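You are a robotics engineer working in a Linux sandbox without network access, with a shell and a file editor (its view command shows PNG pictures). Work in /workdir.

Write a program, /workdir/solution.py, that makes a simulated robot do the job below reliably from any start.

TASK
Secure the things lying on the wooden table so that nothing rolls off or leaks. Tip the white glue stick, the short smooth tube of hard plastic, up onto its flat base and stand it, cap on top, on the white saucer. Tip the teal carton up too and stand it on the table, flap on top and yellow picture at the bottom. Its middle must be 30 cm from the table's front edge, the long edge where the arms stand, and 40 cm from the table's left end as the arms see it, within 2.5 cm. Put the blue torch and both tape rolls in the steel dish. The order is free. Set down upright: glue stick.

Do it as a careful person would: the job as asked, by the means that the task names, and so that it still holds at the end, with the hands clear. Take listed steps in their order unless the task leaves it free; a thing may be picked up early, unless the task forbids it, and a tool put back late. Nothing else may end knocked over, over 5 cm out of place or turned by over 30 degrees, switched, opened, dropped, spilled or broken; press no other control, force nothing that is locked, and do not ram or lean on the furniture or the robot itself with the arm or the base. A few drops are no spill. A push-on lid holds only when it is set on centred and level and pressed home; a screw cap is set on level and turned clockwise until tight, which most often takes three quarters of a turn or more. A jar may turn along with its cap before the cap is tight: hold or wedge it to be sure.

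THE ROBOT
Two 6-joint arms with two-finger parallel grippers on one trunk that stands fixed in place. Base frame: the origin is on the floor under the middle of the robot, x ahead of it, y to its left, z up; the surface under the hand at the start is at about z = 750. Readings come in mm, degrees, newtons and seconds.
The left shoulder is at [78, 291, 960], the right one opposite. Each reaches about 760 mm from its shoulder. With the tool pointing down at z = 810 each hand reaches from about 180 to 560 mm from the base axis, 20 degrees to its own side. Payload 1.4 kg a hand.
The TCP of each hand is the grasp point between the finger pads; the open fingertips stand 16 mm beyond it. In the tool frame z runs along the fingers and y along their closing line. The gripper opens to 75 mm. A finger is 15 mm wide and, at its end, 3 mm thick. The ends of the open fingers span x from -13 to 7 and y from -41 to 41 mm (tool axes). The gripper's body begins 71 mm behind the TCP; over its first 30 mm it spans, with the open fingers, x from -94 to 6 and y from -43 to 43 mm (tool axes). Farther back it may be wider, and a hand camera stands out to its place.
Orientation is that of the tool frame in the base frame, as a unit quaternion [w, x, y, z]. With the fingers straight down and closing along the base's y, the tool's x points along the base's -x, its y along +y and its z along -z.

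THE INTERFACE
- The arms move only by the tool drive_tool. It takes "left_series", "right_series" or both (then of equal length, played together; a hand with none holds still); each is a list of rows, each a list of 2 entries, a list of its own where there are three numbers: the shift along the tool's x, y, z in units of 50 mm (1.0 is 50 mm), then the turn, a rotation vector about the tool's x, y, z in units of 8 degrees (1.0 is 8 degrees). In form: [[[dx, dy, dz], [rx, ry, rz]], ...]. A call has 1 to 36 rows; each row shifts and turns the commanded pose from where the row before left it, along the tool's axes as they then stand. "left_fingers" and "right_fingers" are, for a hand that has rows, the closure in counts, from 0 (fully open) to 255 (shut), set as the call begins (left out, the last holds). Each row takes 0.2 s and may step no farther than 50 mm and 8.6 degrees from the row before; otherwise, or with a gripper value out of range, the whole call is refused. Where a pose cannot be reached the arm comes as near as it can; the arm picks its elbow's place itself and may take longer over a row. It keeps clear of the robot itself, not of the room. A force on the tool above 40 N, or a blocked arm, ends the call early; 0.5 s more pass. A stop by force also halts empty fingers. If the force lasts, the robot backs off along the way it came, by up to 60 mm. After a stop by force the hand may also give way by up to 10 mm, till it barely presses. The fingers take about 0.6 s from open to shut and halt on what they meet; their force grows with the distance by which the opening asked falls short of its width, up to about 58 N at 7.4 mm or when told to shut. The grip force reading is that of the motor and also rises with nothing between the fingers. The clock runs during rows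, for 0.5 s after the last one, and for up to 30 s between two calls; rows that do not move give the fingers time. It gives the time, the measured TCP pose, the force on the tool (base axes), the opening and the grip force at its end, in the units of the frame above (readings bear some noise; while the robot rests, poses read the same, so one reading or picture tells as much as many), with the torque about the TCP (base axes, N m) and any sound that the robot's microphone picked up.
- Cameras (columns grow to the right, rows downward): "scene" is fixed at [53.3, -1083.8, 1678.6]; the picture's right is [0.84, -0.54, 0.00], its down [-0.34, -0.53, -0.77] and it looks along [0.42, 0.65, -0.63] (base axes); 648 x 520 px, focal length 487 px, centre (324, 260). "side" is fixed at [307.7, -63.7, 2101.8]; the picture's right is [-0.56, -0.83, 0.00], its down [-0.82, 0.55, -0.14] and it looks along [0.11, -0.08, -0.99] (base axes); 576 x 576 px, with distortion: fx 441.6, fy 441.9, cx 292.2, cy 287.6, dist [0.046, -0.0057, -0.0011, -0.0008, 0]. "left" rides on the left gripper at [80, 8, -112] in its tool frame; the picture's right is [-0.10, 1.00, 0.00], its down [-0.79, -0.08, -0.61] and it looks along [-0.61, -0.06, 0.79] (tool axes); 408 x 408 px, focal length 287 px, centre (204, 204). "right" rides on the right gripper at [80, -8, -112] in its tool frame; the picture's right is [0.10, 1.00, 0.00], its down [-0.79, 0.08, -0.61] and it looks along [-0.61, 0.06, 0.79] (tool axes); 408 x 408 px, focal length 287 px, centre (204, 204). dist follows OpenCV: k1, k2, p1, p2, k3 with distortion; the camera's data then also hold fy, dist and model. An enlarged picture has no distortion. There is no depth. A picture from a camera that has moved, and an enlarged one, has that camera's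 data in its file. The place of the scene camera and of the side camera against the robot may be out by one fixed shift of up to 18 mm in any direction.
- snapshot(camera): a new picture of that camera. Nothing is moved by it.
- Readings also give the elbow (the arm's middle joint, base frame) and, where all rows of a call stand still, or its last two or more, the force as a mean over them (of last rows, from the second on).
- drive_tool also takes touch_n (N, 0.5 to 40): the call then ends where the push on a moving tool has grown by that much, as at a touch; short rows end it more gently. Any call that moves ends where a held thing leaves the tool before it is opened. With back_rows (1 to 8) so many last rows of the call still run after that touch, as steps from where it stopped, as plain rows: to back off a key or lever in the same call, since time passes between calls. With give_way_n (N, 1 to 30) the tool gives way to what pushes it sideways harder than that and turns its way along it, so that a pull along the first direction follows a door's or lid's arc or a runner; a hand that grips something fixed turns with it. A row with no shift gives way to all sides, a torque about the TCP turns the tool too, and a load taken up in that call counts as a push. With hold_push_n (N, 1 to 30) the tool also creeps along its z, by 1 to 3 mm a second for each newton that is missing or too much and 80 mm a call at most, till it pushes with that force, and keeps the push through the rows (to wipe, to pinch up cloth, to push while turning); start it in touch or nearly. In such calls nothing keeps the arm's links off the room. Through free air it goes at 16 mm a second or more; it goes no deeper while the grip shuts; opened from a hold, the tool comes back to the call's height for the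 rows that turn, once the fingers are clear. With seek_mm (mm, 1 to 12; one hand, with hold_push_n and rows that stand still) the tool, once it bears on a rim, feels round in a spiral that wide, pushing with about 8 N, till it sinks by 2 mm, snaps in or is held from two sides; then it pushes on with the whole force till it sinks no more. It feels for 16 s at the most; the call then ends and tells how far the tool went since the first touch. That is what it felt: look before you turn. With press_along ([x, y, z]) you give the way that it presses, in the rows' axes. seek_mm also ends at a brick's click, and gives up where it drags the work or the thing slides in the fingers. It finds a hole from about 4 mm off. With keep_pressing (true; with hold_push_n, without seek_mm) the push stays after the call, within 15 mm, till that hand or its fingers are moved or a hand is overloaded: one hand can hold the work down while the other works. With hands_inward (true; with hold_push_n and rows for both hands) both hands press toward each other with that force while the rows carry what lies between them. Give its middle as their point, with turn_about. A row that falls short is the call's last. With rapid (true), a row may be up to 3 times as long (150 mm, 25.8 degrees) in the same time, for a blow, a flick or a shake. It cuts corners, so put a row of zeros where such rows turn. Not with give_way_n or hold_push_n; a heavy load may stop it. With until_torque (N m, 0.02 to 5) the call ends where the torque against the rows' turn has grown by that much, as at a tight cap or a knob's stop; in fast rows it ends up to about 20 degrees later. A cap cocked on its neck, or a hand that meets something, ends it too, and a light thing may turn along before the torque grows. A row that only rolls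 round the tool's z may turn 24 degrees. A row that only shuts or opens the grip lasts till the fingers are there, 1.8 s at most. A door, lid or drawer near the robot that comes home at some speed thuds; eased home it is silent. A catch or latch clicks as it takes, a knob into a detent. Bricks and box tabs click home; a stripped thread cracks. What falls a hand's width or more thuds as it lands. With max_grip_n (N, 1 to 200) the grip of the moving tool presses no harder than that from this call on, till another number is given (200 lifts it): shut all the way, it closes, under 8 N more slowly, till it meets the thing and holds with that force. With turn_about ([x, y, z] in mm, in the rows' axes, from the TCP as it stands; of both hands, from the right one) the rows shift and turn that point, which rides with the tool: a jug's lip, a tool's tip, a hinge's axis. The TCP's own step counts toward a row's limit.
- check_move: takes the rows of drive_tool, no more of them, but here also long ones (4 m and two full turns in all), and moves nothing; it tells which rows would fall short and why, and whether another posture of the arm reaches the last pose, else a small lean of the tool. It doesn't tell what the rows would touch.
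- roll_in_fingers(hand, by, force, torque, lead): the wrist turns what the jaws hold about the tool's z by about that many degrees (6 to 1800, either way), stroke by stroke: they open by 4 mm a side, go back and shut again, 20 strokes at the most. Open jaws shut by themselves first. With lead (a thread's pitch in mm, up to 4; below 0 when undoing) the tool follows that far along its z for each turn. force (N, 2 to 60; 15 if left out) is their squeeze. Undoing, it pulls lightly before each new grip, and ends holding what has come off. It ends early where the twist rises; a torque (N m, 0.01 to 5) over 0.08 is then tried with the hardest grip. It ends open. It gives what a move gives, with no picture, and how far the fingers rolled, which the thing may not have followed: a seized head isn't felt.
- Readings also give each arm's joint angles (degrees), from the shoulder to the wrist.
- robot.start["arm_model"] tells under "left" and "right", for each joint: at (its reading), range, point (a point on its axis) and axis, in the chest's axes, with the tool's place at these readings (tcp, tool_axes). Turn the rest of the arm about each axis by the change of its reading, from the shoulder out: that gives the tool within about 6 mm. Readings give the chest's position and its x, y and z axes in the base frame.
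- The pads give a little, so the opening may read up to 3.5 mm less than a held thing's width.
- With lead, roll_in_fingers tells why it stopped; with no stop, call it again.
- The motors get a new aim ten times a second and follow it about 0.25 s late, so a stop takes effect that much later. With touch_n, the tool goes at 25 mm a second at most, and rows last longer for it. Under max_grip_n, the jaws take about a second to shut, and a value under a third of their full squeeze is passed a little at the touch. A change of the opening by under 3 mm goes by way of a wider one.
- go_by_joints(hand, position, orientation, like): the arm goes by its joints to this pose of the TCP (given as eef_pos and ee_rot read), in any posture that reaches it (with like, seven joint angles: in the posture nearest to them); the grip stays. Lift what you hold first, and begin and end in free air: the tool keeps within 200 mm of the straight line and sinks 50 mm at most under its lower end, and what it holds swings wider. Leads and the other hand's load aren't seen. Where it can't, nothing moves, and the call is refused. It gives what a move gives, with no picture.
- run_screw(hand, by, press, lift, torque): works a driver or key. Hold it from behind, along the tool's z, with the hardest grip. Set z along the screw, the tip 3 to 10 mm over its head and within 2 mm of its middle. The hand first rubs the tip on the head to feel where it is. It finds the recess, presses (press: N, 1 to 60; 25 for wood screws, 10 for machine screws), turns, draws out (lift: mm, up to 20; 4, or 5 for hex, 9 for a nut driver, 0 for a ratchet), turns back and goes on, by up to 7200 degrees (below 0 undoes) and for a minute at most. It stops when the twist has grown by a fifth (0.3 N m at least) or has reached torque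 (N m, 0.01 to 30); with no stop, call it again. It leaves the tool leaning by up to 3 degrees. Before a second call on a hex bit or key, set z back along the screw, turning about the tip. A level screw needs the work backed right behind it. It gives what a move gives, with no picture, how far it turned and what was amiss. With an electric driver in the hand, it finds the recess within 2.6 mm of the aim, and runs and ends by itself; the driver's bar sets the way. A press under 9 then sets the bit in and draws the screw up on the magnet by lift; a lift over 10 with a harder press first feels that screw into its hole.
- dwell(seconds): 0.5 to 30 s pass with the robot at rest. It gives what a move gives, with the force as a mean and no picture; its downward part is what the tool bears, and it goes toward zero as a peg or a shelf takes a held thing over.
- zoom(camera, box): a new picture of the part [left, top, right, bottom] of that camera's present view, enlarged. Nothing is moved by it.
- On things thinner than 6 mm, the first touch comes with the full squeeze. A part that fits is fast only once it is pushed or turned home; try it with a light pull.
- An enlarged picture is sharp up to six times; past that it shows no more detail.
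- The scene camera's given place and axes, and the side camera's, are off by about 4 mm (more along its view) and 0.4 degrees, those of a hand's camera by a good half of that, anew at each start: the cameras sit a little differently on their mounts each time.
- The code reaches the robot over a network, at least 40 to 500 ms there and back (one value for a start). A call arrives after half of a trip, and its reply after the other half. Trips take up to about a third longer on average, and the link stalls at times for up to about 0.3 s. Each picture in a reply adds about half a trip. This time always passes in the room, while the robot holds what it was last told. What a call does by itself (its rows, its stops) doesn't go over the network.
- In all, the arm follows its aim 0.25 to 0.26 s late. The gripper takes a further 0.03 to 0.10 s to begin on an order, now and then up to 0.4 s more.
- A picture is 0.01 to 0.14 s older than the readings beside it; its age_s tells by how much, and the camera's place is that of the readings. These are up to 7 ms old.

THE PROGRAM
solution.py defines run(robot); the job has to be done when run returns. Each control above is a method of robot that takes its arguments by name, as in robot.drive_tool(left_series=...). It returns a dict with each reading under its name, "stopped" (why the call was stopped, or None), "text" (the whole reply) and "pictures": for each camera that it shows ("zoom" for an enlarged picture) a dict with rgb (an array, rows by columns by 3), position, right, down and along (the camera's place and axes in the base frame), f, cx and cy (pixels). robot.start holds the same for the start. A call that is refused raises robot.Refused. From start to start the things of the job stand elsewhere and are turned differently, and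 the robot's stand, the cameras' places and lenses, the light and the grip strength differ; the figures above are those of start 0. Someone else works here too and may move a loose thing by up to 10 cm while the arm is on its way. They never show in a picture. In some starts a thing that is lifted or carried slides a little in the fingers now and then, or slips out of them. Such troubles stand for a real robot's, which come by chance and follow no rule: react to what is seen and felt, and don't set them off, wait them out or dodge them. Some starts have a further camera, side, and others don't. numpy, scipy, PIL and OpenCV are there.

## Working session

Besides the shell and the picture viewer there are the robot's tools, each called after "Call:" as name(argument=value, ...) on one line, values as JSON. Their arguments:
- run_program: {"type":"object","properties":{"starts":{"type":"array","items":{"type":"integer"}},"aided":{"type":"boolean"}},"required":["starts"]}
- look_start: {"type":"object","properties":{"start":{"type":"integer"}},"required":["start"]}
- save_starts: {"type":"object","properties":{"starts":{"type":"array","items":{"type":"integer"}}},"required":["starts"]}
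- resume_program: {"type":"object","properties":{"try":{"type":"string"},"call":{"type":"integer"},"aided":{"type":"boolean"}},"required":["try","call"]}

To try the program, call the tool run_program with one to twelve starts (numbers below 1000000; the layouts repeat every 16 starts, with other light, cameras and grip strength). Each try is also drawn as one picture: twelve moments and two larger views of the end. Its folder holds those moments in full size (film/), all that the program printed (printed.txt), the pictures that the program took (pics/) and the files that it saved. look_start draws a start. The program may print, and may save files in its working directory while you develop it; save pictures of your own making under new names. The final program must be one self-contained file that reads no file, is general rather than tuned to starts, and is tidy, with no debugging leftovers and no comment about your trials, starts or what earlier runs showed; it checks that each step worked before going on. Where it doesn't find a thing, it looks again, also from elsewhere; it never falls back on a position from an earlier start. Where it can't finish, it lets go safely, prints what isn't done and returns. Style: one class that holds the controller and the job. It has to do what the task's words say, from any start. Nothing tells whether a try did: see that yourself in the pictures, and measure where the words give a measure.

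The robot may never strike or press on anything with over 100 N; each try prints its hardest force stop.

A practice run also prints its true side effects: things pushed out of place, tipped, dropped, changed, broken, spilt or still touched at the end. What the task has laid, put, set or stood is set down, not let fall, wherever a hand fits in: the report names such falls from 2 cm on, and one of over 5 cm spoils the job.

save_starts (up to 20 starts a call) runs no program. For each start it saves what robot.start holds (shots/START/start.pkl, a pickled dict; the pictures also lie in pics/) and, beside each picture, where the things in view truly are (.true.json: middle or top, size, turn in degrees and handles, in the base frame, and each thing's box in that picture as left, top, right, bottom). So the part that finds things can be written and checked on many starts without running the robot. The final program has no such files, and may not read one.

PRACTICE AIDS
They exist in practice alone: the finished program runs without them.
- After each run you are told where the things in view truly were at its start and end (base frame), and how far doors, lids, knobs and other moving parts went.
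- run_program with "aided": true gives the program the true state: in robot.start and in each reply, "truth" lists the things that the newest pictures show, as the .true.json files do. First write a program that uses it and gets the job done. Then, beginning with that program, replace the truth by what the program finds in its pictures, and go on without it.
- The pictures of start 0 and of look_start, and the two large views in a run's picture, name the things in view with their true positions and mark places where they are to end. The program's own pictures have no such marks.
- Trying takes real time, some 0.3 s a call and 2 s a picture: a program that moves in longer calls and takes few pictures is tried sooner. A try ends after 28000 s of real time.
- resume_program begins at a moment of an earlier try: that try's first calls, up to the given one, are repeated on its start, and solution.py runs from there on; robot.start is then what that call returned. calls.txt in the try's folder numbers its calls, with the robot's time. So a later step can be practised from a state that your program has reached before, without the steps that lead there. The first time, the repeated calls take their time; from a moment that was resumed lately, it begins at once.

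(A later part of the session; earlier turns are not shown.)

```bash
cd /workdir/dev; cat src/20*.py src/30*.py
```

```text
    # ---------------------------------------------------------------- motion

    def send(self, side, poses, **options):
        """Command one row for each of these poses."""
        steps = np.linalg.inv(np.concatenate([self.aim[side][None], poses[:-1]])) @ poses
        rows = np.stack([steps[:, :3, 3] / 50, self.turn_of(steps) / 8], 1).tolist()
        try:
            self.reading = self.robot.drive_tool(**{side + "_series": rows}, **options)
        except self.robot.Refused as refusal:
            raise self.Trouble(f"a move of the {side} arm was refused: {refusal}") from None
        self.aim[side] = poses[-1]
        if self.reading["stopped"] or "out of reach" in self.reading["text"]:
            self.aim[side], self.bias[side] = self.read_pose(side), np.zeros(6)
            raise self.Trouble(f"the {side} arm stopped: {self.reading['stopped'] or 'out of reach'}")

    def follow(self, side, corners, stride=32.0):
        """Go through these joint angles at an even pace, leading each joint by its friction."""
        corners = np.vstack([self.joints(side), corners])
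        share = np.linspace(0, len(corners) - 1, 30 * len(corners))
        fine = np.stack([np.interp(share, np.arange(len(corners)), column) for column in corners.T], 1)
        poses = self.forward(side, fine)[0]
        steps = np.linalg.inv(poses[:-1]) @ poses[1:]
        cost = np.maximum(np.linalg.norm(steps[:, :3, 3], axis=1) / stride,
                          np.linalg.norm(self.turn_of(steps), axis=1) / min(5.5, stride / 4))
        cost = np.r_[0, np.cumsum(cost + 1e-9)]
        count = int(cost[-1]) + 3
        pace = np.minimum(1, np.minimum(np.arange(1, count + 1), np.arange(count, 0, -1)) / 2)
        marks = np.cumsum(pace) / pace.sum() * cost[-1]
        path = np.stack([np.interp(marks, cost, column) for column in fine.T], 1)
        way = np.clip(np.diff(path, axis=0, prepend=corners[:1]) / (0.12 * pace / min(pace.sum(), 4))[:, None], -1, 1)
        path = path + self.bias[side] + FRICTION * way
        gap = self.inverse(side, self.aim[side])[0] - path[0]
        lead_in = path[0] + gap * np.linspace(1, 0, int(abs(gap).sum() / 4) + 2)[1:-1, None]
        poses = self.forward(side, np.clip(np.vstack([lead_in, path]), self.low + 0.2, self.high - 0.2))[0]
        for first in range(0, len(poses), 36):
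            self.send(side, poses[first:first + 36])

    def straight(self, side, target):
        """Take the tool along a straight line to a pose."""
        start = self.tool(side)
        step = np.r_[(target - start)[:3, 3], self.turn_of(target @ np.linalg.inv(start))]
        self.follow(side, self.joints_for(side, self.nudge(start, np.linspace(0, step, 7)[1:]))[0], 14)

    def settle(self, side, target, tolerance=2.0):
        """Work off what friction and load have left between the tool and its target; returns what remains."""
        wanted = self.joints_for(side, target)[0]
        for attempt in range(5):
            tool = self.tool(side)
            miss = np.linalg.norm((target - tool)[:3, 3])
            if attempt == 4 or max(miss, 1.5 * np.linalg.norm(self.turn_of(target @ np.linalg.inv(tool)))) < tolerance:
                return miss
            self.bias[side] = np.clip(self.bias[side] + 0.6 * (wanted - self.joints(side)), -2, 2)
            self.follow(side, wanted)

    def close_in(self, side, target, way, gaps):
        """Settle at the first of these gaps before a pose, then close in gap by gap until the hand is held up.

        Returns the gap that is left then, or None if nothing was in the way.
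        """
        stops = self.pose(np.outer(gaps, way)) @ target
        self.straight(side, stops[0])
        self.settle(side, stops[0])
        for gap, stop in zip(gaps[1:], stops[1:]):
            self.straight(side, stop)
            lag = way @ (self.tool(side) - stop)[:3, 3]
            # Friction lags the hand too, so the farther from the pose, the clearer the sign has to be.
            if lag > (4 if way @ self.reading[side + "_ft_force"] > 6.5 else np.interp(gap + lag, (2, 8), (4, 7.5))):
                return gap + lag
        return None

    def set_fingers(self, side, opening, squeeze=200):
        """Open or shut the fingers with the arm at rest."""
        if min(opening, self.reading[side + "_width"] + 2) < OPENING:
            counts = int(round(255 * (1 - min(opening / OPENING, 1))))
            self.send(side, np.array([self.aim[side]] * 3), **{side + "_fingers": counts}, max_grip_n=squeeze)

    def jump(self, side, joints):
        """Go by the joints through free air; this also makes the commanded pose known exactly."""
        target = self.forward(side, joints)[0]
        with suppress(self.robot.Refused):
            self.reading = self.robot.go_by_joints(
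                hand=side, position=target[:3, 3].tolist(), like=np.insert(joints, 2, 0).tolist(),
                orientation=np.roll(Rotation.from_matrix(target[:3, :3]).as_quat(), 1).tolist())
            self.aim[side], self.bias[side] = self.read_pose(side) if self.reading["stopped"] else target, np.zeros(6)

    def travel(self, side, joints, heights, load=None):
        """Go to these joint angles on the lowest arch that keeps the arm and its load clear."""
        if self.joints(side)[0] < READY[0] - 45:
            self.follow(side, READY)
        start, share = self.joints(side), np.linspace(0, 1, 33)[1:, None]
        arch = np.sqrt(np.abs(np.sin(np.pi * share)))
        points = self.hand_points(self.reading[side + "_width"])
        points = points if load is None else np.r_[points, load]
        ways = []
        for rise, draw_in in product((0, 3, 6, 9, 13, 18, 25, 35), (0, 0.7)):
            path = start + (joints - start) * share ** 2 * (3 - 2 * share) + rise * arch * [0, -1, draw_in, 0, 0, 0]
            path = np.clip(path, self.low + 1.5, self.high - 1.5)
            room = self.room(side, path[:-1], points, heights, sink=10 * arch[:-1])
            ways.append((room.min() + 0.2 * room.mean() - 0.02 * rise, room.min(), path))
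        _, room, path = max(ways, key=lambda way: way[0])
        if room < min(self.room(side, start[None], points, heights)[0] - 4, -1):
            raise self.Trouble(f"the {side} arm finds no clear way")
        self.follow(side, path, 32 if load is None else 24)

    def park(self, side):
        """Take an arm up and out of the scene camera's view."""
        if abs(self.joints(side) - PARKED).max() > 5:
            self.travel(side, READY, self.heights())
            self.jump(side, READY)
            self.follow(side, PARKED)
    # ---------------------------------------------------------------- pictures

    def picture(self, camera, box=None):
        """An enlarged picture of a camera, with the camera's corrected pose."""
        height, width = self.robot.start["pictures"][camera]["rgb"].shape[:2]
        box = np.clip([0, 0, width, height] if box is None else box, 0, [width, height] * 2)
        data = self.robot.zoom(camera=camera, box=[int(edge) for edge in box])["pictures"]["zoom"]
        shot = self.view(camera, data)
        shot.rgb = data["rgb"].astype(np.float32)
        return shot

    def view(self, camera, data=None):
        """A camera's lens and present pose, without a picture."""
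        data = self.robot.start["pictures"][camera] if data is None else data
        shot = SimpleNamespace(camera=camera, size=np.array(data["rgb"].shape[1::-1]), f=data["f"],
                               middle=np.array([data["cx"], data["cy"]]) - 0.5)
        if camera in SIDES:
            shot.joints = self.joints(camera)
        else:
            shot.stated = self.camera_pose(data["position"], data["right"], data["along"])
        self.place_camera(shot)
        return shot

    def place_camera(self, shot):
        if shot.camera in SIDES:
            shot.pose = self.tool_at(shot.camera, shot.joints) @ self.mount(shot.camera)
        else:
            shot.pose = self.nudge(shot.stated, self.camera_error * (shot.camera == "scene"))

    @staticmethod
    def project(shot, points):
        local = (points - shot.pose[:3, 3]) @ shot.pose[:3, :3]
        return shot.middle + shot.f * local[..., :2] / np.maximum(local[..., 2:], 1e-3)

    @staticmethod
    def hit(camera, rays, height=TABLE):
        """Where rays, given in a camera's axes, meet a level plane."""
        rays = rays @ np.swapaxes(camera[..., :3, :3], -1, -2)
        origin = camera[..., None, :3, 3]
        return origin + rays * (height - origin[..., 2:]) / rays[..., 2:]

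    @staticmethod
    def sample(image, at):
        """The image's values at (column, row) places; zero outside it."""
        flat = np.asarray(at, np.float32).reshape(-1, at.shape[-2], 2)
        return cv2.remap(image, flat, None, cv2.INTER_LINEAR).reshape(at.shape[:-1] + image.shape[2:])

    @staticmethod
    def from_above(shot, image, corner, shape, pitch=1.0, height=TABLE):
        """An image of the shot redrawn on a level plane, with rows along x and columns along y."""
        lens = np.array([[shot.f, 0, shot.middle[0]], [0, shot.f, shot.middle[1]], [0, 0, 1]])
        warp = lens @ shot.pose[:3, :3].T @ np.c_[pitch * Y, pitch * X, np.r_[corner, height] - shot.pose[:3, 3]]
        out = cv2.warpPerspective(image, warp, shape[::-1], flags=cv2.INTER_LINEAR | cv2.WARP_INVERSE_MAP)
        out[warp[2, 0] * np.arange(shape[1]) + warp[2, 1] * np.arange(shape[0])[:, None] + warp[2, 2] <= 0] = 0
        return out

    @staticmethod
    def blur(image, mask, sigma):
        """A blur that takes in the masked pixels only."""
        return cv2.GaussianBlur(image * mask, (0, 0), sigma) / (cv2.GaussianBlur(mask, (0, 0), sigma) + 1e-6)

    @staticmethod
    def is_wood(rgb):
        red, green, blue = cv2.split(cv2.GaussianBlur(rgb, (0, 0), 1))
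        return (blue < 0.76 * green) & (red > 0.82 * green) & (red < 1.45 * green) & (green > 10)

    def survey(self, camera="scene"):
        """Enlarged pictures of the working part of the table, joined into one of even brightness."""
        whole = self.view(camera)
        grid = np.stack(np.meshgrid(np.linspace(170, 730, 15), np.linspace(-480, 450, 24), [TABLE]), -1).reshape(-1, 3)
        spots = self.project(whole, grid)
        low, high = np.clip([spots.min(0), spots.max(0)], 0, whole.size).astype(int)
        scale = np.clip(1.25 * np.linalg.norm(whole.pose[:3, 3] - [450, 0, TABLE]) / whole.f, 2, 4)
        tile = (whole.size / scale).astype(int)
        counts = np.maximum(np.ceil((high - low - 8) / (tile - 8)), 1).astype(int)
        joined = SimpleNamespace(**vars(whole))
        joined.f, joined.middle = whole.f * scale, (whole.middle - low) * scale
        joined.size = ((high - low) * scale).astype(int)
        total, weight = np.zeros((*joined.size[::-1], 3), np.float32), np.zeros(joined.size[::-1], np.float32)
        for top in np.linspace(low[1], max(high[1] - tile[1], 0), counts[1]):
            for left in np.linspace(low[0], max(high[0] - tile[0], 0), counts[0]):
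                if not np.all((spots > [left, top]) & (spots < tile + [left, top]), axis=1).any():
                    continue
                shot = self.picture(camera, [left, top, left + tile[0], top + tile[1]])
                ratio = joined.f / shot.f
                warp = np.c_[ratio * np.eye(2), joined.middle - ratio * shot.middle]
                fade = np.minimum.outer(*[np.minimum(np.arange(n), np.arange(n)[::-1]) for n in shot.size[::-1]])
                fade = cv2.warpAffine(np.clip(fade - 1, 0, 20).astype(np.float32), warp, tuple(joined.size))
                rgb = cv2.warpAffine(shot.rgb, warp, tuple(joined.size), flags=cv2.INTER_CUBIC)
                shared = (fade > 0) & (weight > 0)
                if shared.sum() > 200:
                    rgb *= (total[shared] / weight[shared, None]).sum() / rgb[shared].sum()
                total += rgb * fade[..., None]
                weight += fade
        joined.rgb = np.maximum(total, 0) / np.maximum(weight, 1e-6)[..., None]
        return joined
```

```bash
cd /workdir/dev; cat src/40*.py
```

```text
    # ---------------------------------------------------------------- calibration on the wood's grain

    def grain_of(self, shot, corner, shape, pitch, sigma):
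        """The wood's grain seen from above, band-passed and of even contrast, and where there is wood."""
        rgb = self.from_above(shot, shot.rgb, corner, shape, pitch)
        rim = 2 * int(4.5 / pitch) + 1
        mask = cv2.erode(self.is_wood(rgb).astype(np.float32), np.ones((rim, rim)))
        light = np.log(rgb[..., 0] + rgb[..., 1] + 1e-3)
        band = (self.blur(light, mask, sigma / pitch) - self.blur(light, mask, 3 * sigma / pitch)) * mask
        return band / np.sqrt(self.blur(band * band, mask, 8 / pitch) + 1e-5), cv2.erode(mask, np.ones((3, 3)))

    def map_grain(self):
        """Keep the grain, coarse and fine, with its slopes, as the map that the hand cameras are placed on."""
        self.grain = []
        for sigma in (2.0, 1.2):
            band, mask = self.grain_of(self.overview, MAP[:2], MAP[2:], 1.0, sigma)
            self.grain.append(cv2.merge([band, *np.gradient(band), mask]))

    def on_map(self, image, points):
        return self.sample(image, points[..., 1::-1] - MAP[1::-1])

    def grain_points(self, shot, pitch, sigma):
        """Shuffled points of the grain in a hand's picture: rays, values, slopes along y, and lines' headings."""
        origin = shot.pose[:3, 3]
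        reach = np.clip(1.5 * (origin[2] - TABLE), 280, 420)
        size = int(2 * reach / pitch)
        band, mask = self.grain_of(shot, origin[:2] - reach, (size, size), pitch, sigma)
        cells = np.argwhere(mask > 0)
        cells = np.random.default_rng(0).permutation(cells[np.hypot(*(cells * pitch - reach).T) < reach])[:20000]
        points = np.c_[origin[:2] - reach + cells * pitch, np.full(len(cells), TABLE)]
        slope_x, slope_y = np.gradient(band, pitch)
        heading = (cv2.GaussianBlur(part * mask, (0, 0), 8 / pitch)[tuple(cells.T)]
                   for part in (slope_x ** 2 - slope_y ** 2, 2 * slope_x * slope_y, slope_x ** 2 + slope_y ** 2))
        cosine, sine, energy = heading
        return ((points - origin) @ shot.pose[:3, :3], band[tuple(cells.T)], slope_y[tuple(cells.T)],
                (cosine + 1j * sine) / (energy + 1e-9))

    def settle_on_grain(self, camera, rays, values, layer, rounds, damping=0.01):
        """Refine a camera's pose until its grain lies on the map's; returns the pose and their correlation."""
        for _ in range(rounds):
            points = self.hit(camera, rays)
            arms = points - camera[:3, 3]
            found = self.on_map(layer, points)
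            slope = np.c_[found[:, 1:3], -(found[:, 1:3] * arms[:, :2]).sum(1) / arms[:, 2]]
            rates = np.c_[slope, np.radians(np.cross(arms, slope))]
            seen = found[:, 3] > 0.99
            misfit = values - found[:, 0]
            weighted = rates * (0.1 * seen / (1 + misfit ** 2))[:, None]
            camera = self.nudge(camera, 1.5 * np.linalg.solve(weighted.T @ rates + damping * np.eye(6),
                                                              weighted.T @ misfit))
        ours, theirs = values[seen], found[seen, 0]
        return camera, (ours @ theirs) / np.sqrt((ours @ ours) * (theirs @ theirs) + 1e-9) * (seen.mean() > 0.3)

    def search_grain(self, shot):
        """Bring a hand camera that may be several degrees off near its true pose."""
        rays, _, _, heading = (part[:1500] for part in self.grain_points(shot, 1.5, 1.3))
        if len(rays) < 1500:
            return
        rays = rays @ shot.pose[:3, :3].T
        lever = np.linalg.inv(self.mount(shot.camera))

        def turned(camera, turn):
            return self.nudge(camera @ lever, np.r_[0, 0, 0, turn]) @ np.linalg.inv(lever)

        def crooked(lean):
            line = np.array([lean[0], 1, lean[1]]) - rays * lean[1] / rays[:, 2:]
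            return np.r_[abs(heading) ** 3 * (np.arctan2(-line[:, 0], line[:, 1]) - np.angle(heading) / 2), lean * 0.05]

        # The grain runs along the table, which gives two angles; the third, the height and x are searched.
        lean = least_squares(crooked, [0, 0], loss="cauchy", f_scale=0.02).x
        shot.pose = turned(shot.pose, np.degrees([-lean[1], 0, lean[0]]))
        rays, values, _, _ = self.grain_points(shot, 2.0, 2.0)
        band = np.ascontiguousarray(self.grain[0][..., 0])
        trials = []
        for pitch in range(-9, 10):
            for rise in range(-20, 21, 4):
                cameras = self.pose(np.arange(-30, 31, 2)[:, None] * X + rise * Z) @ turned(shot.pose, pitch * Y)
                fits = self.on_map(band, self.hit(cameras, rays[:800])) @ values[:800]
                trials.append((fits.max(), cameras[fits.argmax()]))
        trials.sort(key=lambda trial: -trial[0])
        shot.pose = max((self.settle_on_grain(camera, rays[:2000], values[:2000], self.grain[0], 8, 0.3)
                         for _, camera in trials[:12]), key=lambda result: result[1])[0]

    def locate_camera(self, shot):
        """Find a hand camera's true pose from the grain and note what it tells; returns whether that succeeded."""
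        rays, values, _, _ = self.grain_points(shot, 2.0, 2.0)
        if len(rays) < 1500:
            return False
        shot.pose = self.settle_on_grain(shot.pose, rays[:3000], values[:3000], self.grain[0], 8, 0.3)[0]
        rays, values, slopes, _ = self.grain_points(shot, 1.2, 1.2)
        if len(rays) < 5000:
            return False
        camera = self.settle_on_grain(shot.pose, rays[:5000], values[:5000], self.grain[1], 6)[0]
        # Only scratches and specks tell the place along the grain.
        shifts = np.arange(-35, 36)
        cameras = self.pose(shifts[:, None] * Y) @ camera
        fits = self.on_map(np.ascontiguousarray(self.grain[1][..., 2]), self.hit(cameras, rays)) @ slopes
        best = fits.argmax()
        shot.pose, match = self.settle_on_grain(cameras[best], rays, values, self.grain[1], 10)
        shot.rays = rays[:40]
        points = self.hit(shot.pose, shot.rays)
        shot.seen = (points - self.overview.pose[:3, 3]) @ self.overview.pose[:3, :3]
        # How shifts of those points, each across the grain and all together along it, tell the tool's error.
        mount = self.mount(shot.camera)
        nudged = self.nudge(shot.pose @ np.linalg.inv(mount), np.diag([0.8] * 3 + [0.15] * 3)) @ mount
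        shot.gain = np.linalg.pinv(self.shifts_on_grain(self.hit(nudged, shot.rays) - points))
        return match > 0.55 and fits[best] > 1.6 * fits[abs(shifts - shifts[best]) > 6].max()

    @staticmethod
    def shifts_on_grain(shifts):
        return np.concatenate([shifts[..., 0], shifts[..., 1].mean(-1, keepdims=True)], -1)

    def learn_from(self, shot, search=False):
        """Place a hand's picture on the map and, if that works, add it to the calibration of its arm."""
        self.place_camera(shot)
        if search:
            self.search_grain(shot)
        if not self.locate_camera(shot):
            return False
        self.sights.append(shot)
        self.fit_errors([shot.camera])
        return True

    def find_fingertips(self, side, shots):
        """The rays to the open fingers' tips, which are the part of all these pictures that is never wood."""
        stack = np.array([shot.rgb for shot in shots])
        yellow = np.sort((stack @ [1, 1, -2]).astype(np.float32), 0)[-2]
        shot = SimpleNamespace(**{**vars(shots[0]), "pose": self.mount(side, USUAL_ERRORS)})
        for tip in FINGERTIPS:
            left, top = self.project(shot, tip).astype(int) - 16
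            part = cv2.resize(yellow[top:top + 40, left:left + 32], None, fx=4, fy=4, interpolation=cv2.INTER_CUBIC)
            labels = cv2.connectedComponents(np.uint8(part < (np.median(part[:16]) + np.percentile(part, 4)) / 2))[1]
            rows, columns = np.nonzero(labels == np.bincount(labels.ravel(), minlength=2)[1:].argmax() + 1)
            end = columns[rows < rows.min(initial=999) + 8]
            if len(end) and rows.min() > 8 and np.ptp(end) < 36:
                spot = np.array([left + (end.mean() + 0.5) / 4, top + rows.min() / 4]) - 0.5
                self.fingertips[side].append((tip, (spot - shot.middle) / shot.f))

    def fit_errors(self, sides, camera_too=False):
        """Fit the joints' zeros, the shoulders' places and the cameras' mounts, and if asked the overview's camera."""
        stacks = [[np.array([getattr(shot, name) for shot in self.sights if shot.camera == side])
                   for name in ("joints", "rays", "seen", "gain")] for side in sides]

        def misfit(values):
            parts = [values[-6:] / ([10.0] * 3 + [0.4] * 3)]
            above = self.nudge(self.overview.stated, values[-6:]) if camera_too else self.overview.pose
            for side, errors, (joints, rays, seen, gain) in zip(sides, np.split(values[:-6], len(sides)), stacks):
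                mount = self.mount(side, errors)
                shifts = self.hit(self.tool_at(side, joints, errors) @ mount, rays) - self.hit(above, seen)
                parts += [(errors - USUAL_ERRORS) / ERRORS_SPREAD, (self.shifts_on_grain(shifts)[:, None] @ gain).ravel()]
                for tip, ray in self.fingertips[side]:
                    local = (tip - mount[:3, 3]) @ mount[:3, :3]
                    parts.append((local[:2] / local[2] - ray) / 0.002)
            return np.concatenate(parts)

        start = np.concatenate([self.errors[side] for side in sides] + [self.camera_error])
        values = least_squares(misfit, start, loss="soft_l1", f_scale=2, x_scale="jac", ftol=1e-4).x
        self.errors.update(zip(sides, np.split(values[:-6], len(sides))))
        if camera_too:
            self.camera_error = values[-6:]
            self.place_camera(self.overview)

    def looking_down(self, at, lean=0.0, heading=0.0):
        """The tool at a place, leaning forward from straight down and then turned about the vertical."""
        return self.pose(at, heading * Z) @ self.pose(turn=(180 - lean) * Y)

    def calibrate(self):
        """Look at the table from several postures of each arm and learn the arms' and the overview's errors."""
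        self.map_grain()
        for side, sign in SIDES.items():
            self.follow(side, READY)
            shots, placed = [], 0
            for x, y, z, lean, heading in LOOKOUTS:
                target = self.looking_down([x, sign * y, z], lean, sign * heading)
                self.follow(side, self.inverse(side, target)[0])
                shots.append(self.picture(side))
                placed += placed > 1 and self.learn_from(shots[-1]) or self.learn_from(shots[-1], search=True)
            self.follow(side, [READY, PARKED])
            if placed < 3:
                raise self.Trouble(f"the {side} hand's camera can't be placed over the table")
            self.find_fingertips(side, shots)
        self.fit_errors(list(SIDES), camera_too=True)
        self.map_grain()
        for shot in self.sights:
            self.place_camera(shot)
        self.sights = list(filter(self.locate_camera, self.sights))
        self.fit_errors(list(SIDES), camera_too=True)
```

```bash
cd /workdir/dev; cat src/50*.py
```

```text
    # ---------------------------------------------------------------- finding things

    @staticmethod
    def ring(power, count=32):
        """Points round a section of half widths 1."""
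        angles = np.linspace(0, 2 * np.pi, count, endpoint=False)
        points = np.c_[np.cos(angles), np.sin(angles)]
        return points / (abs(points) ** power).sum(1, keepdims=True) ** (1 / power)

    def model(self, name):
        """A thing that is not yet found, with the corners of its shape and points and normals on its skin."""
        thing = self.Thing(name, **SHAPES[name])
        rings, section = np.array(thing.rings, float), self.ring(thing.power)
        thing.length, thing.half = np.ptp(rings[:, 0]), rings[:, 1:].max(0)
        thing.corners = np.vstack([np.c_[section * ring[1:], np.full(32, ring[0])] for ring in rings])
        section = section[::2]
        outward = np.sign(section) * abs(section) ** (thing.power - 1)
        outward = np.c_[outward / np.linalg.norm(outward, axis=1, keepdims=True), np.zeros(16)]
        skin = [(section * [np.interp(z, rings[:, 0], half) for half in rings.T[1:]], z, outward)
                for z in np.linspace(rings[0, 0], rings[-1, 0], int(thing.length / 11) + 3)]
        skin += [(section * ring[1:] * share, ring[0] + share * way / 5, np.tile(way * Z, (16, 1)))
                 for ring, way in ((rings[0], -1), (rings[-1], 1)) for share in (0.4, 0.86)]
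        thing.skin = np.vstack([np.c_[across, np.full(16, z)] for across, z, _ in skin])
        thing.normals = np.vstack([normals for _, _, normals in skin])
        thing.rests = [self.pose(height * Z, tilt * Y) @ self.pose(turn=spin * Z) for spin, tilt, height in thing.rests]
        return thing

    def silhouette(self, shot, points):
        spots = np.clip(self.project(shot, points), -5000, 5000)
        return cv2.fillConvexPoly(np.zeros(shot.rgb.shape[:2], np.uint8), cv2.convexHull(np.int32(spots)), 1)

    def colours(self, shot):
        """Masks of the picture's colours, judged against the wood so that the light doesn't matter."""
        if not hasattr(shot, "masks"):
            wood = shot.rgb[self.is_wood(shot.rgb)]
            if len(wood) > 3000 or shot.camera not in self.wood:
                self.wood[shot.camera] = np.median(wood, 0) if len(wood) else np.array([67, 64, 36])
            rgb = (cv2.GaussianBlur(shot.rgb, (0, 0), 0.7) + 0.5) / self.wood[shot.camera]
            red, light, blue = np.log(rgb[..., 0] / rgb[..., 1]), rgb[..., 1], np.log(rgb[..., 2] / rgb[..., 1])
            warmth = red + 0.22 * blue
            seen = cv2.erode(np.uint8(shot.rgb.any(-1)), np.ones((3, 3))) > 0
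            for part in getattr(shot, "hidden", ()):
                seen[cv2.dilate(self.silhouette(shot, part), np.ones((11, 11))) > 0] = False
            masks = {"pink": (warmth > 0.19) & (blue > 0.05), "blue": (warmth < -0.16) & (blue > 0.55 - 0.3 * red)}
            masks["teal"] = (warmth < -0.11) & (blue > 0.14) & ~masks["blue"]
            coloured = masks["pink"] | masks["blue"] | masks["teal"]
            masks["grey"] = (blue > 0.35) & ~coloured
            masks.update(pale=masks["grey"] & (light > 0.55), dark=(blue > 0.26) & (light < 0.75) & ~masks["blue"] & ~masks["pink"],
                         unwood=masks["grey"] | coloured, unteal=~masks["teal"], seen=seen)
            shot.masks = {name: np.float32(mask & seen) for name, mask in masks.items()}
            shot.light = np.float32(np.log(light))
        return shot.masks

    def canvas(self, shot, thing, pose=None):
        """Layers that tell where a picture has the thing's colours, how bright it is, and where the thing can show."""
        masks = self.colours(shot)
        fill, seen = np.max([masks[name] for name in thing.colours], 0), masks["seen"].copy()
        if pose is not None:
            eye = shot.pose[:3, 3]
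            for other in self.things:
                if other is thing or other.pose is None or other.hollow:
                    continue
                if np.linalg.norm((other.pose[:3, 3] - eye)[:2]) < np.linalg.norm((pose[:3, 3] - eye)[:2]) - 15:
                    seen[self.silhouette(shot, self.carry(other.pose, other.corners)) > 0] = 0
            if not thing.hollow and self.inside(self.dish, pose[:3, 3], 8):
                # The steel mirrors all but the telling colour, and the dish's wall hides the rest.
                fill = cv2.morphologyEx(masks[thing.colours[0]], cv2.MORPH_CLOSE, np.ones((9, 9)))
                seen *= self.silhouette(shot, self.carry(self.dish.pose, self.dish.corners * [0.92, 0.9, 1]))
        return cv2.merge([fill, shot.light, seen])

    def outline(self, shot, thing, pose, count):
        """Points on the thing's outline as the camera sees it, and the outward direction at each."""
        corners = self.carry(pose, thing.corners)
        spots = self.project(shot, corners)
        order = cv2.convexHull(np.float32(spots), returnPoints=False)[:, 0]
        order = np.r_[order, order[0]]
        run = np.r_[0, np.cumsum(np.linalg.norm(np.diff(spots[order], axis=0), axis=1))]
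        marks = (np.arange(count) + 0.5) / count * run[-1]
        index = np.searchsorted(run, marks) - 1
        first, edge = corners[order[index]], np.diff(corners[order], axis=0)[index]
        points = first + edge * ((marks - run[index]) / np.diff(run)[index])[:, None]
        outward = np.cross(edge, points - shot.pose[:3, 3])
        outward *= np.sign((outward * (points - corners.mean(0))).sum(1, keepdims=True))
        return points, outward / np.linalg.norm(outward, axis=1, keepdims=True)

    def matches(self, shot, canvas, thing, pose, shifts, gap, count=48):
        """How well outline and colour bands match the picture, from 0 to 1, for the pose under each shift."""
        def under(image, points):
            return self.sample(image, self.project(shot, shifts[:, None] + points))

        points, outward = self.outline(shot, thing, pose, count)
        depth = gap * np.resize([1, 0.4], count)[:, None] * outward
        inner, outer = under(canvas, points - depth), under(canvas, points + depth)
        edge = np.maximum(1 - outer[..., 0], 0.5 * np.minimum(1, abs(inner[..., 1] - outer[..., 1]) / 0.3))
        match = (inner[..., 0] * edge * outer[..., 2]).sum(1) / np.maximum(outer[..., 2].sum(1), 0.45 * count)
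        toward = (shot.pose[:3, 3] - pose[:3, 3]) @ pose[:3, :3]
        for low, high, colour, share in thing.bands:
            band = (thing.skin[:, 2] > low) & (thing.skin[:, 2] < high)
            facing = thing.normals[band] @ toward / np.linalg.norm(toward)
            if facing.max() < 0.04:
                continue
            points = self.carry(pose, thing.skin[band][facing >= 0.7 * facing.max()])
            seen = under(canvas, points)[..., 2]
            found = (under(shot.masks[colour], points) * seen).sum(1)
            match *= 0.4 + 0.6 * np.minimum(1, (found + 1) / (share * seen.sum(1) + 1))
        return match

    def contrasts(self, shot, canvas, thing, pose, shifts, gap, count=48):
        """How much of the outline runs along a step in brightness, whatever the colours, under each shift."""
        points, outward = self.outline(shot, thing, pose, count)
        inner, outer = (self.sample(canvas, self.project(shot, shifts[:, None] + points + depth * gap * outward))
                        for depth in (-0.55, 0.55))
        step, seen = abs(inner[..., 1] - outer[..., 1]), inner[..., 2] * outer[..., 2]
        return (seen * step / (step + 0.06)).sum(1) / np.maximum(seen.sum(1), 0.3 * count)

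    def refine(self, shot, thing, pose):
        """The best match near a resting pose; white on white is told by its edges alone."""
        canvas = self.canvas(shot, thing, pose)
        measure = self.contrasts if thing is self.stick and self.floor(pose[:3, 3]) > TABLE else self.matches
        grid = np.array(list(product(range(-3, 4), range(-3, 4), [0])))
        reach = np.linalg.norm(thing.corners @ pose[:2, :3].T, axis=1).max()
        turns = [0] if thing.power == 2 and abs(pose[2, 2]) > 0.95 else range(-3, 4)
        for step in (3, 1.5, 0.7):
            trials = np.outer(turns, Z) * np.degrees(step / reach)
            found = np.array([measure(shot, canvas, thing, self.nudge(pose, np.r_[0, 0, 0, turn]),
                                      grid * step, 1 + 1.2 * step, 96) for turn in trials])
            weights = np.exp((found - found.max()) / 0.012)
            pose = self.nudge(pose, np.r_[weights.sum(0) @ grid * step, weights.sum(1) @ trials] / weights.sum())
        return pose, measure(shot, canvas, thing, pose, np.zeros((1, 3)), 3.5, 96)[0]

    def cap_first(self, shot, pose):
        """The glue stick's pose with z towards the seam of its cap, and how clearly the seam shows."""
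        toward = (shot.pose[:3, 3] - pose[:3, 3]) @ pose[:3, :3]
        around = np.arctan2(toward[1], toward[0]) + np.radians(np.arange(-40, 41, 10))
        along = np.arange(-24, 24.1, 0.25)
        points = 10 * np.c_[np.cos(around), np.sin(around), 0 * around][:, None] + along[:, None] * Z
        light = self.sample(np.log(shot.rgb.sum(-1) + 1), self.project(shot, self.carry(pose, points)))
        # The seam runs all round, unlike the print.
        dip = np.percentile(np.minimum(np.roll(light, 8, 1), np.roll(light, -8, 1)) - light, 25, axis=0)
        ahead, behind = (dip[abs(along - seam) < 4.5].max() for seam in (14.8, -14.8))
        return (pose if ahead >= behind else pose @ self.pose(turn=180 * X)), abs(ahead - behind)

    def inside(self, vessel, points, margin=0.0):
        """Which points are over the dish or saucer, at least a margin in from its rim."""
        if vessel.pose is None:
            return np.zeros(points.shape[:-1], bool)
        local = (points - vessel.pose[:3, 3]) @ vessel.pose[:3, :2]
        return (abs(local / (vessel.half - margin)) ** vessel.power).sum(-1) < 1

    def floor(self, points):
        """The height of what a thing would rest on there."""
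        return TABLE + sum(vessel.hollow[-1][2] * self.inside(vessel, points, 8) for vessel in (self.dish, self.saucer))

    def on_table(self, points):
        """How far points are in from the table's front edge and left end, whichever is less."""
        return (((points - self.corner[:3, 3]) @ self.corner[:3, :2]) * [1, -1]).min(-1)

    def search(self, shot, thing, allowed):
        """The best match of a thing that rests anywhere in the picture where it is allowed: pose and match."""
        canvas, size = self.canvas(shot, thing), max(thing.length, 2 * thing.half.max())
        pitch = np.clip(thing.half.min() / 2.5, 4, 9)
        shape = (int(MAP[2] / pitch), int(MAP[3] / pitch))
        places = np.concatenate([np.moveaxis(np.indices(shape), 0, -1) * pitch + MAP[:2], np.full(shape + (1,), TABLE)], -1)
        places[..., 2] = TABLE if thing.hollow else self.floor(places)
        free = (self.on_table(places) > -10) & allowed(places)
        best = (None, 0.0)
        for rest in thing.rests:
            middle = TABLE + self.carry(rest, thing.corners)[:, 2].mean()
            telling, filled = (self.from_above(shot, np.ascontiguousarray(layer), MAP[:2], shape, pitch, middle)
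                               for layer in (shot.masks[thing.colours[0]], canvas[..., 0]))
            wide, narrow = int(size / 2 / pitch) | 1, int(2 * thing.half.min() / pitch) | 1
            seeds = places[free & (cv2.blur(telling, (wide, wide)) > 0.1) & (cv2.blur(filled, (narrow, narrow)) > 0.35)]
            cells = np.floor(seeds[:, :2] / (0.2 * np.linalg.norm(shot.pose[:3, 3] - seeds[:1]) + 30)) @ [1000, 1]
            upright = abs(rest[2, 2]) > 0.9
            span = 1 if upright and thing.power == 2 else 360 if len(thing.bands) > 1 and not upright else 180
            found, tried = [], []
            for cell in np.unique(cells):
                group = seeds[cells == cell]
                for heading in np.arange(0, span, np.degrees(2.6 * pitch / size)):
                    pose = self.pose(group.mean(0), heading * Z) @ rest
                    fits = self.matches(shot, canvas, thing, pose, group - group.mean(0), 1.4 * pitch, 40)
                    found.append((fits.max(), self.pose(group[fits.argmax()], heading * Z) @ rest))
            for fit, pose in sorted(found, key=lambda item: -item[0]):
                if len(tried) < 4 and fit > 0.15 and all(abs(pose - other)[:3, 3].max() > 15
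                                                         or abs(pose - other)[:3, :3].max() > 0.5 for other in tried):
                    tried.append(pose)
                    best = max(best, self.confirm(shot, thing, pose), key=lambda item: item[1])
        return best

    def confirm(self, shot, thing, pose):
        """Refine a resting thing's pose; only a tube with the seam of a cap counts as the glue stick."""
        pose, match = self.refine(shot, thing, pose)
        if thing is self.stick:
            pose, seam = self.cap_first(shot, pose)
            match *= np.clip(0.4 + seam / 0.05, 0, 1)
        return pose, match

    def find_corner(self, shot):
        """The table top's front left corner, as a pose with x along the left end and y along the front edge."""
        masks = self.colours(shot)
        wood = self.from_above(shot, masks["seen"] - masks["unwood"], MAP[:2], MAP[2:]) > 0.5
        wood = cv2.morphologyEx(np.uint8(wood), cv2.MORPH_OPEN, np.ones((9, 9)))
        labels, sizes = cv2.connectedComponentsWithStats(wood)[1:3]
        top = labels == 1 + sizes[1:, cv2.CC_STAT_AREA].argmax()
        seen = self.from_above(shot, masks["seen"], MAP[:2], MAP[2:]) > 0.5
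        edges = []
        for axis, cells in enumerate((np.c_[top.argmax(0), np.arange(MAP[3])][top.any(0)],
                                      np.c_[np.arange(MAP[2]), MAP[3] - 1 - top[:, ::-1].argmax(1)][top.any(1)])):
            outward = np.array([(-1, 0), (0, 1)][axis])
            cells = cells[seen[tuple(np.clip(cells + 6 * outward, 0, np.array(MAP[2:]) - 1).T)]]
            if len(cells) < 100:
                raise self.Trouble("the table's edges aren't seen")
            points, eye = cells + MAP[:2] + 0.5 * outward, shot.pose[:3, 3]
            if (eye[:2] - np.median(points, 0)) @ outward > 0:
                # From this side the outline is the lower edge of the board.
                points = points + (points - eye[:2]) * TABLE_THICKNESS / (eye[2] - TABLE)
            edges.append(points)
        front, left = edges
        line = least_squares(lambda line: front[:, 0] - line[0] - line[1] * front[:, 1],
                             [np.median(front[:, 0]), 0], loss="cauchy").x
        frame = self.pose([line[0], 0, TABLE], -np.degrees(np.arctan(line[1])) * Z)
        self.corner = frame @ self.pose(np.median((left - frame[:2, 3]) @ frame[:2, 1]) * Y)

    def map_clutter(self, shot, lost):
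        """How high everything else on the table can be at most, from what it hides of the wood."""
        other = self.colours(shot)["unwood"].copy()
        for thing in self.things:
            if thing.pose is not None and thing not in lost:
                corners = self.carry(thing.pose, thing.corners)
                other[cv2.dilate(self.silhouette(shot, np.r_[corners, corners * [1, 1, 0] + TABLE * Z] if thing.hollow
                                                 else corners), np.ones((15, 15))) > 0] = 0
        shape = (MAP[2] // 2, MAP[3] // 2)
        places = np.concatenate([np.moveaxis(np.indices(shape), 0, -1) * 2.0 + MAP[:2], np.zeros(shape + (1,))], -1)
        solid = np.uint8((self.on_table(places) > 6) & (self.from_above(shot, other, MAP[:2], shape, 2, TABLE) > 0.5))
        solid = cv2.morphologyEx(solid, cv2.MORPH_OPEN, np.ones((4, 4))) > 0
        self.clutter = np.zeros(shape, np.float32)
        for height in TABLE + np.arange(8, 160, 8):
            self.clutter[solid] = height
            solid &= self.from_above(shot, other, MAP[:2], shape, 2, height) > 0.5
```

```bash
cd /workdir/dev; cat src/60*.py
```

```text
    # ---------------------------------------------------------------- planning

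    @staticmethod
    def finger_points(opening, way):
        """Points on one finger, from its tip back to its root."""
        return np.array([(x, way * (opening / 2 + y), z) for z in (16, 8, 0, -12, -26, -42, -58)
                         for x in (np.interp(z, [-58, 0, 16], [-38, -13, -4]), 7)
                         for y in (0, np.interp(z, [-58, 0, 16], [28, 6, 3]))])

    def hand_points(self, opening):
        """Points on the fingers, their slides, the gripper's body and the camera, in the tool frame."""
        slides = product((-90, -64, -16), np.outer([-1, 1], [opening / 2, opening / 2 + 28]).ravel(), [-58])
        body = product((-94, -69, -44, -19, 6), (-43, -22, 0, 22, 43), [-69])
        neck = [(-76, 0, -120), (-44, -32, -120), (-44, 32, -120), (20, 0, -113), (50, 0, -113)]
        camera = product((77, 99), (-19, 19), (-109, -131))
        return np.vstack([self.finger_points(opening, -1), self.finger_points(opening, 1), *slides, *body, *neck, *camera])

    def heights(self, without=None):
        """The height of everything on the table, widened by each of the gaps."""
        top = cv2.resize(self.clutter, MAP[:1:-1], interpolation=cv2.INTER_NEAREST)
        for thing in self.things:
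            if thing.pose is None or thing is without:
                continue
            corners = self.carry(thing.pose, thing.corners)
            slabs = [(corners[at:at + 64], corners[at:at + 64, 2].max()) for at in range(0, len(corners) - 32, 32)]
            if thing.hollow:
                rings = np.vstack([np.linspace(*pair, 9) for pair in zip(thing.hollow, thing.hollow[1:])])
                slabs = [(self.carry(thing.pose, np.c_[self.ring(thing.power) * ring[:2], np.zeros(32)]), TABLE + ring[2])
                         for ring in rings]
            layer = np.zeros_like(top)
            for points, height in slabs:
                cv2.fillConvexPoly(layer, cv2.convexHull(np.int32(np.round(points[:, 1::-1] - MAP[1::-1]))), height)
            top = np.maximum(top, layer)
        layers = []
        for step in np.diff(GAPS, prepend=0):
            top = cv2.dilate(top, cv2.getStructuringElement(cv2.MORPH_ELLIPSE, (2 * step + 1,) * 2))
            layers.append(top)
        return cv2.merge(layers)

    def gaps(self, heights, points):
        """How far points are from the things on the table, as far as the gaps tell it."""
        return np.minimum(np.float32(GAPS), points[..., 2:] - self.on_map(heights, points)).max(-1)

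    def room(self, side, joints, points, heights, sink=0.0):
        """The least distance of these points of the hand, and of the wrist, from things, table and the robot's stand."""
        motors = self.links(side, joints)[:, 2:]
        wrist = (motors[:, :, None] + 42 * np.array([X, -X, Y, -Y, -Z])).reshape(len(joints), -1, 3)
        world = np.float32(np.concatenate([self.carry(self.tool_at(side, joints), points), wrist], 1))
        stand = np.maximum(world[..., 0] - self.errors[side][6] - STAND_FRONT, world[..., 2] - STAND_TOP)
        world[..., 2] -= sink
        # The fingertips may come close to the table, since that is how they reach round a thing.
        spare = 10 * np.r_[(points[:, 2] > -30) & (abs(points[:, 0]) < 30), np.zeros(wrist.shape[1])]
        return np.minimum(np.minimum(self.gaps(heights, world), stand - 3), world[..., 2] - TABLE - 2 + spare).min(1)

    def fitness(self, side, tools, away, opening, heights, ample):
        """How well an arm can work at each pose and leave it along the way given: 1 is good, 0 is barely."""
        shape = tools.shape[:-2]
        stops = [self.joints_for(side, poses.reshape(-1, 4, 4)) for poses in (tools, self.pose(away) @ tools)]
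        score = np.minimum((np.minimum(stops[0][1], stops[1][1]) - 2) / 7, 1.2)
        points = self.hand_points(opening)
        for joints, _ in stops:
            left = np.flatnonzero(score > 0)
            for part in np.array_split(left, len(left) // 4000 + 1) if len(left) else ():
                score[part] = np.minimum(score[part], self.room(side, joints[part], points, heights) / ample)
        return score.reshape(shape)

    def way_out(self, thing, poses, tools):
        """The hand comes to and leaves a low thing from above, and a tall one along the fingers."""
        tall = np.ptp(self.carry(poses, thing.corners[::4])[..., 2], axis=-1) > 65
        return np.where(tall[..., None], -55 * tools[..., :3, 2], LIFT * Z)

    def grasps(self, thing):
        """Ways to grip the thing as it rests, in its own frame, with the width gripped and a liking for each."""
        spin, tilt, grip = np.array(list(product(np.arange(0, 360, thing.repeat), np.arange(-180, 180, 5),
                                                 range(len(thing.grips))))).T
        local = (self.pose(np.take(thing.grips, grip)[:, None] * Z, spin[:, None] * Z)
                 @ self.pose(turn=tilt[:, None] * X) @ self.pose(turn=-90 * Z))
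        tools = thing.pose @ local
        lean = np.degrees(np.arccos(np.clip(-tools[:, 2, 2], -1, 1)))
        corners = self.carry(thing.pose, thing.corners)[:, 2]
        lowest = self.carry(tools, self.finger_points(0, 1))[..., 2].min(1)
        tools[:, 2, 3] += np.maximum(corners.min() + thing.lowest - lowest, 0)
        local = np.linalg.inv(thing.pose) @ tools
        skin = self.carry(np.linalg.inv(local), thing.skin)
        behind = ((skin[..., 0] > -100) & (skin[..., 0] < 14) & (skin[..., 2] < -58)).any(1)
        at_camera = np.linalg.norm(skin - [88, 0, -120], axis=-1).min(1) < 32
        steepest = 80 if np.ptp(corners) > 65 else 26 if thing in self.rolls else 46
        keep = (abs(tools[:, 2, 1]) < 0.06) & (lean < steepest) & ~behind & ~at_camera
        near = abs(thing.skin[:, 2] - thing.grips[0]) < 12
        widths = np.ptp(skin[:, near, 1], axis=1)
        return local[keep], widths[keep], (-0.08 * grip - 0.15 * (lean / 40) ** 2)[keep]

    def carton_goal(self):
        return self.carry(self.corner, np.array([[CARTON_FROM_FRONT, -CARTON_FROM_LEFT, 0]]))[0]

    def resting(self, thing):
        """The thing's pose with its place and heading taken out."""
        return min(thing.rests, key=lambda rest: abs(rest[2, :3] - thing.pose[2, :3]).sum())

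    def goals(self, thing, heights):
        """Poses in which the thing may end, and what each is worth."""
        headings = self.pose(turn=np.arange(0, 360, 10)[:, None] * Z)
        if thing is self.carton or thing is self.stick:
            middle = self.carton_goal() if thing is self.carton else self.saucer.pose[:3, 3] + 5 * Z
            shifts = np.r_[[[0, 0, 0]], np.c_[9 * self.ring(2, 6), np.zeros(6)]]
            poses = (self.pose(middle + shifts + thing.length / 2 * Z)[:, None] @ headings).reshape(-1, 4, 4)
            free = self.gaps(heights, self.carry(poses, thing.skin) + 12 * Z).min(1)
            return poses, np.minimum(free / 8, 1.2) - 0.03 * np.linalg.norm(poses[:, :2, 3] - middle[:2], axis=1)
        # The torch lies along one side of the dish and the rolls along the other, a finger apart.
        if thing is self.torch:
            slots = np.array(list(product((-4, 0, 4), (-14, -12, -9, -5, 0, 5, 9, 12, 14), [0])))
            worth = 1.3 - 0.06 * (14 - abs(slots[:, 1]))
            headings = self.pose(turn=np.array([-6, 0, 6, 174, 180, 186])[:, None] * Z)
        else:
            slots = np.array(list(product((-52, -42, -35, -29, -24, -12, 0, 12, 24, 29, 35, 42, 52),
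                                          (-27, -24, -21, -17, -9, 0, 9, 17, 21, 24, 27), [0])))
            worth = 1.3 - 0.025 * abs(abs(slots[:, 0]) - 29) - 0.015 * abs(abs(slots[:, 1]) - 23)
            headings = headings[::2]
        others = [other for other in self.rolls if other is not thing and self.is_done(other)]
        if others and not self.is_done(self.torch):
            lane = (others[0].pose - self.dish.pose)[:3, 3] @ self.dish.pose[:3, 1]
            worth = worth - 0.5 * ((slots[:, 1] * lane < 0) != (thing is self.torch))
        poses = self.dish.pose @ self.pose(slots + 4 * Z)[:, None] @ headings @ self.resting(thing)
        # A thing that grazes the dish's wall or a neighbour still slides into place.
        skin = self.carry(poses, thing.skin - 3 * thing.normals)
        skin[..., 2] -= 2.5
        rise, near = np.moveaxis(np.maximum(self.on_map(heights, skin)[..., :2] - skin[..., 2:], 0).max(2), -1, 0)
        poses[..., 2, 3] += rise
        worth = worth[:, None] - 0.035 * rise - 0.008 * near
        best = np.argsort(-worth.max(1))[:10]
        return poses[best].reshape(-1, 4, 4), worth[best].ravel()

    def stopovers(self, thing, heights):
        """Free poses on the table where the thing can be laid down to be gripped anew."""
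        spots = np.array(list(product(range(70, 400, 30), range(-690, -60, 30), [0])))
        poses = (self.corner @ self.pose(spots)[:, None] @ self.pose(turn=np.arange(0, 360, 15)[:, None] * Z)
                 @ self.resting(thing)).reshape(-1, 4, 4)
        skin = self.carry(poses, thing.skin[::3])
        skin[..., 2] = TABLE
        return poses[(self.gaps(heights, skin).min(1) >= GAPS[-1]) & (self.on_table(skin).min(1) > 45)]

    def openings(self, width, in_dish=False):
        return min(width + (8 if in_dish else 20), OPENING)

    def vessel_for(self, thing):
        return self.saucer if thing is self.stick else self.dish if thing in (self.torch, *self.rolls) else None

    def plan(self, thing):
        """The thing's next move: to its goal or, where no one grip serves well, to a stopover."""
        if thing.pose is None or (self.vessel_for(thing) or thing).pose is None:
            return None
        heights = self.heights(thing)
        grasps, widths, liking = self.grasps(thing)
        goals, worth = self.goals(thing, heights)
        if not len(grasps):
            return None

        def rate(side, poses, chosen, in_dish=False):
            tools = poses[:, None] @ grasps[chosen]
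            return self.fitness(side, tools, self.way_out(thing, poses[:, None], tools),
                                self.openings(widths.max(), in_dish) - 2 * in_dish, heights, 4 if in_dish else 8)

        def best_of(values, count):
            return np.argsort(-values)[:max(1, min(count, (values > 0).sum()))]

        everything, moves, picks, ends = np.arange(len(grasps)), [], {}, {}
        for side in SIDES:
            picks[side] = rate(side, thing.pose[None], everything)[0]
            for tried, failed in thing.failures:
                change = abs(thing.pose @ grasps - failed)[:, :3] / [0.2, 0.2, 0.2, 20]
                picks[side] -= 0.35 * (tried == side) * (change.max((1, 2)) < 1)
            ends[side] = np.minimum(rate(side, goals, everything, self.vessel_for(thing) is self.dish), 1.2)
            ends[side] = np.minimum(ends[side], worth[:, None]) + 0.1 * np.minimum(ends[side], worth[:, None].max())
            least = np.minimum(picks[side], ends[side])
            values = np.where(least > 0, least + liking + 0.1 * (picks[side] + worth[:, None]), -9)
            goal, grasp = np.unravel_index(values.argmax(), values.shape)
            moves.append((values.max(), side, grasp, goals[goal], True))
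        if max(move[0] for move in moves) < 0.75 and thing.stopovers < 4:
            spots = self.stopovers(thing, heights)
            onward = np.full(len(spots), -9.0)
            for side in SIDES:
                end = ends[side].max(0)
                chosen = best_of(np.where(end > 0, end + liking, 0), 20)
                least = np.minimum(rate(side, spots, chosen), end[chosen])
                onward = np.maximum(onward, np.where(least > 0, least + liking[chosen], -9).max(1))
            spots, onward = spots[onward > -9], onward[onward > -9]
            for side in SIDES if len(spots) else ():
                chosen = best_of(np.where(picks[side] > 0, picks[side] + liking, 0), 20)
                least = np.minimum(rate(side, spots, chosen), picks[side][chosen])
                change = spots - thing.pose
                values = (np.minimum(np.where(least > 0, least + liking[chosen], -9), onward[:, None] + 0.2)
                          + (0.3 * onward - 0.0004 * np.linalg.norm(change[:, :3, 3], axis=1)
                             - 0.02 * np.linalg.norm(change[:, :3, :3], axis=(1, 2)))[:, None] - 0.6)
                spot, grasp = np.unravel_index(values.argmax(), values.shape)
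                moves.append((values.max(), side, chosen[grasp], spots[spot], False))
        value, side, grasp, goal, final = max(moves, key=lambda move: move[0])
        if value < -3:
            return None
        return SimpleNamespace(thing=thing, side=side, grasp=grasps[grasp], width=widths[grasp], heights=heights,
                               origin=thing.pose, goal=goal, final=final, value=value, held=False)

    def is_done(self, thing):
        if thing.pose is None:
            return False
        middle, upright = thing.pose[:3, 3], thing.pose[2, 2] > 0.98
        if thing is self.carton:
            return upright and np.linalg.norm((middle - self.carton_goal())[:2]) < 18
        if thing is self.stick:
            return upright and self.inside(self.saucer, middle, 35)
        return self.inside(self.dish, middle, 14)
```

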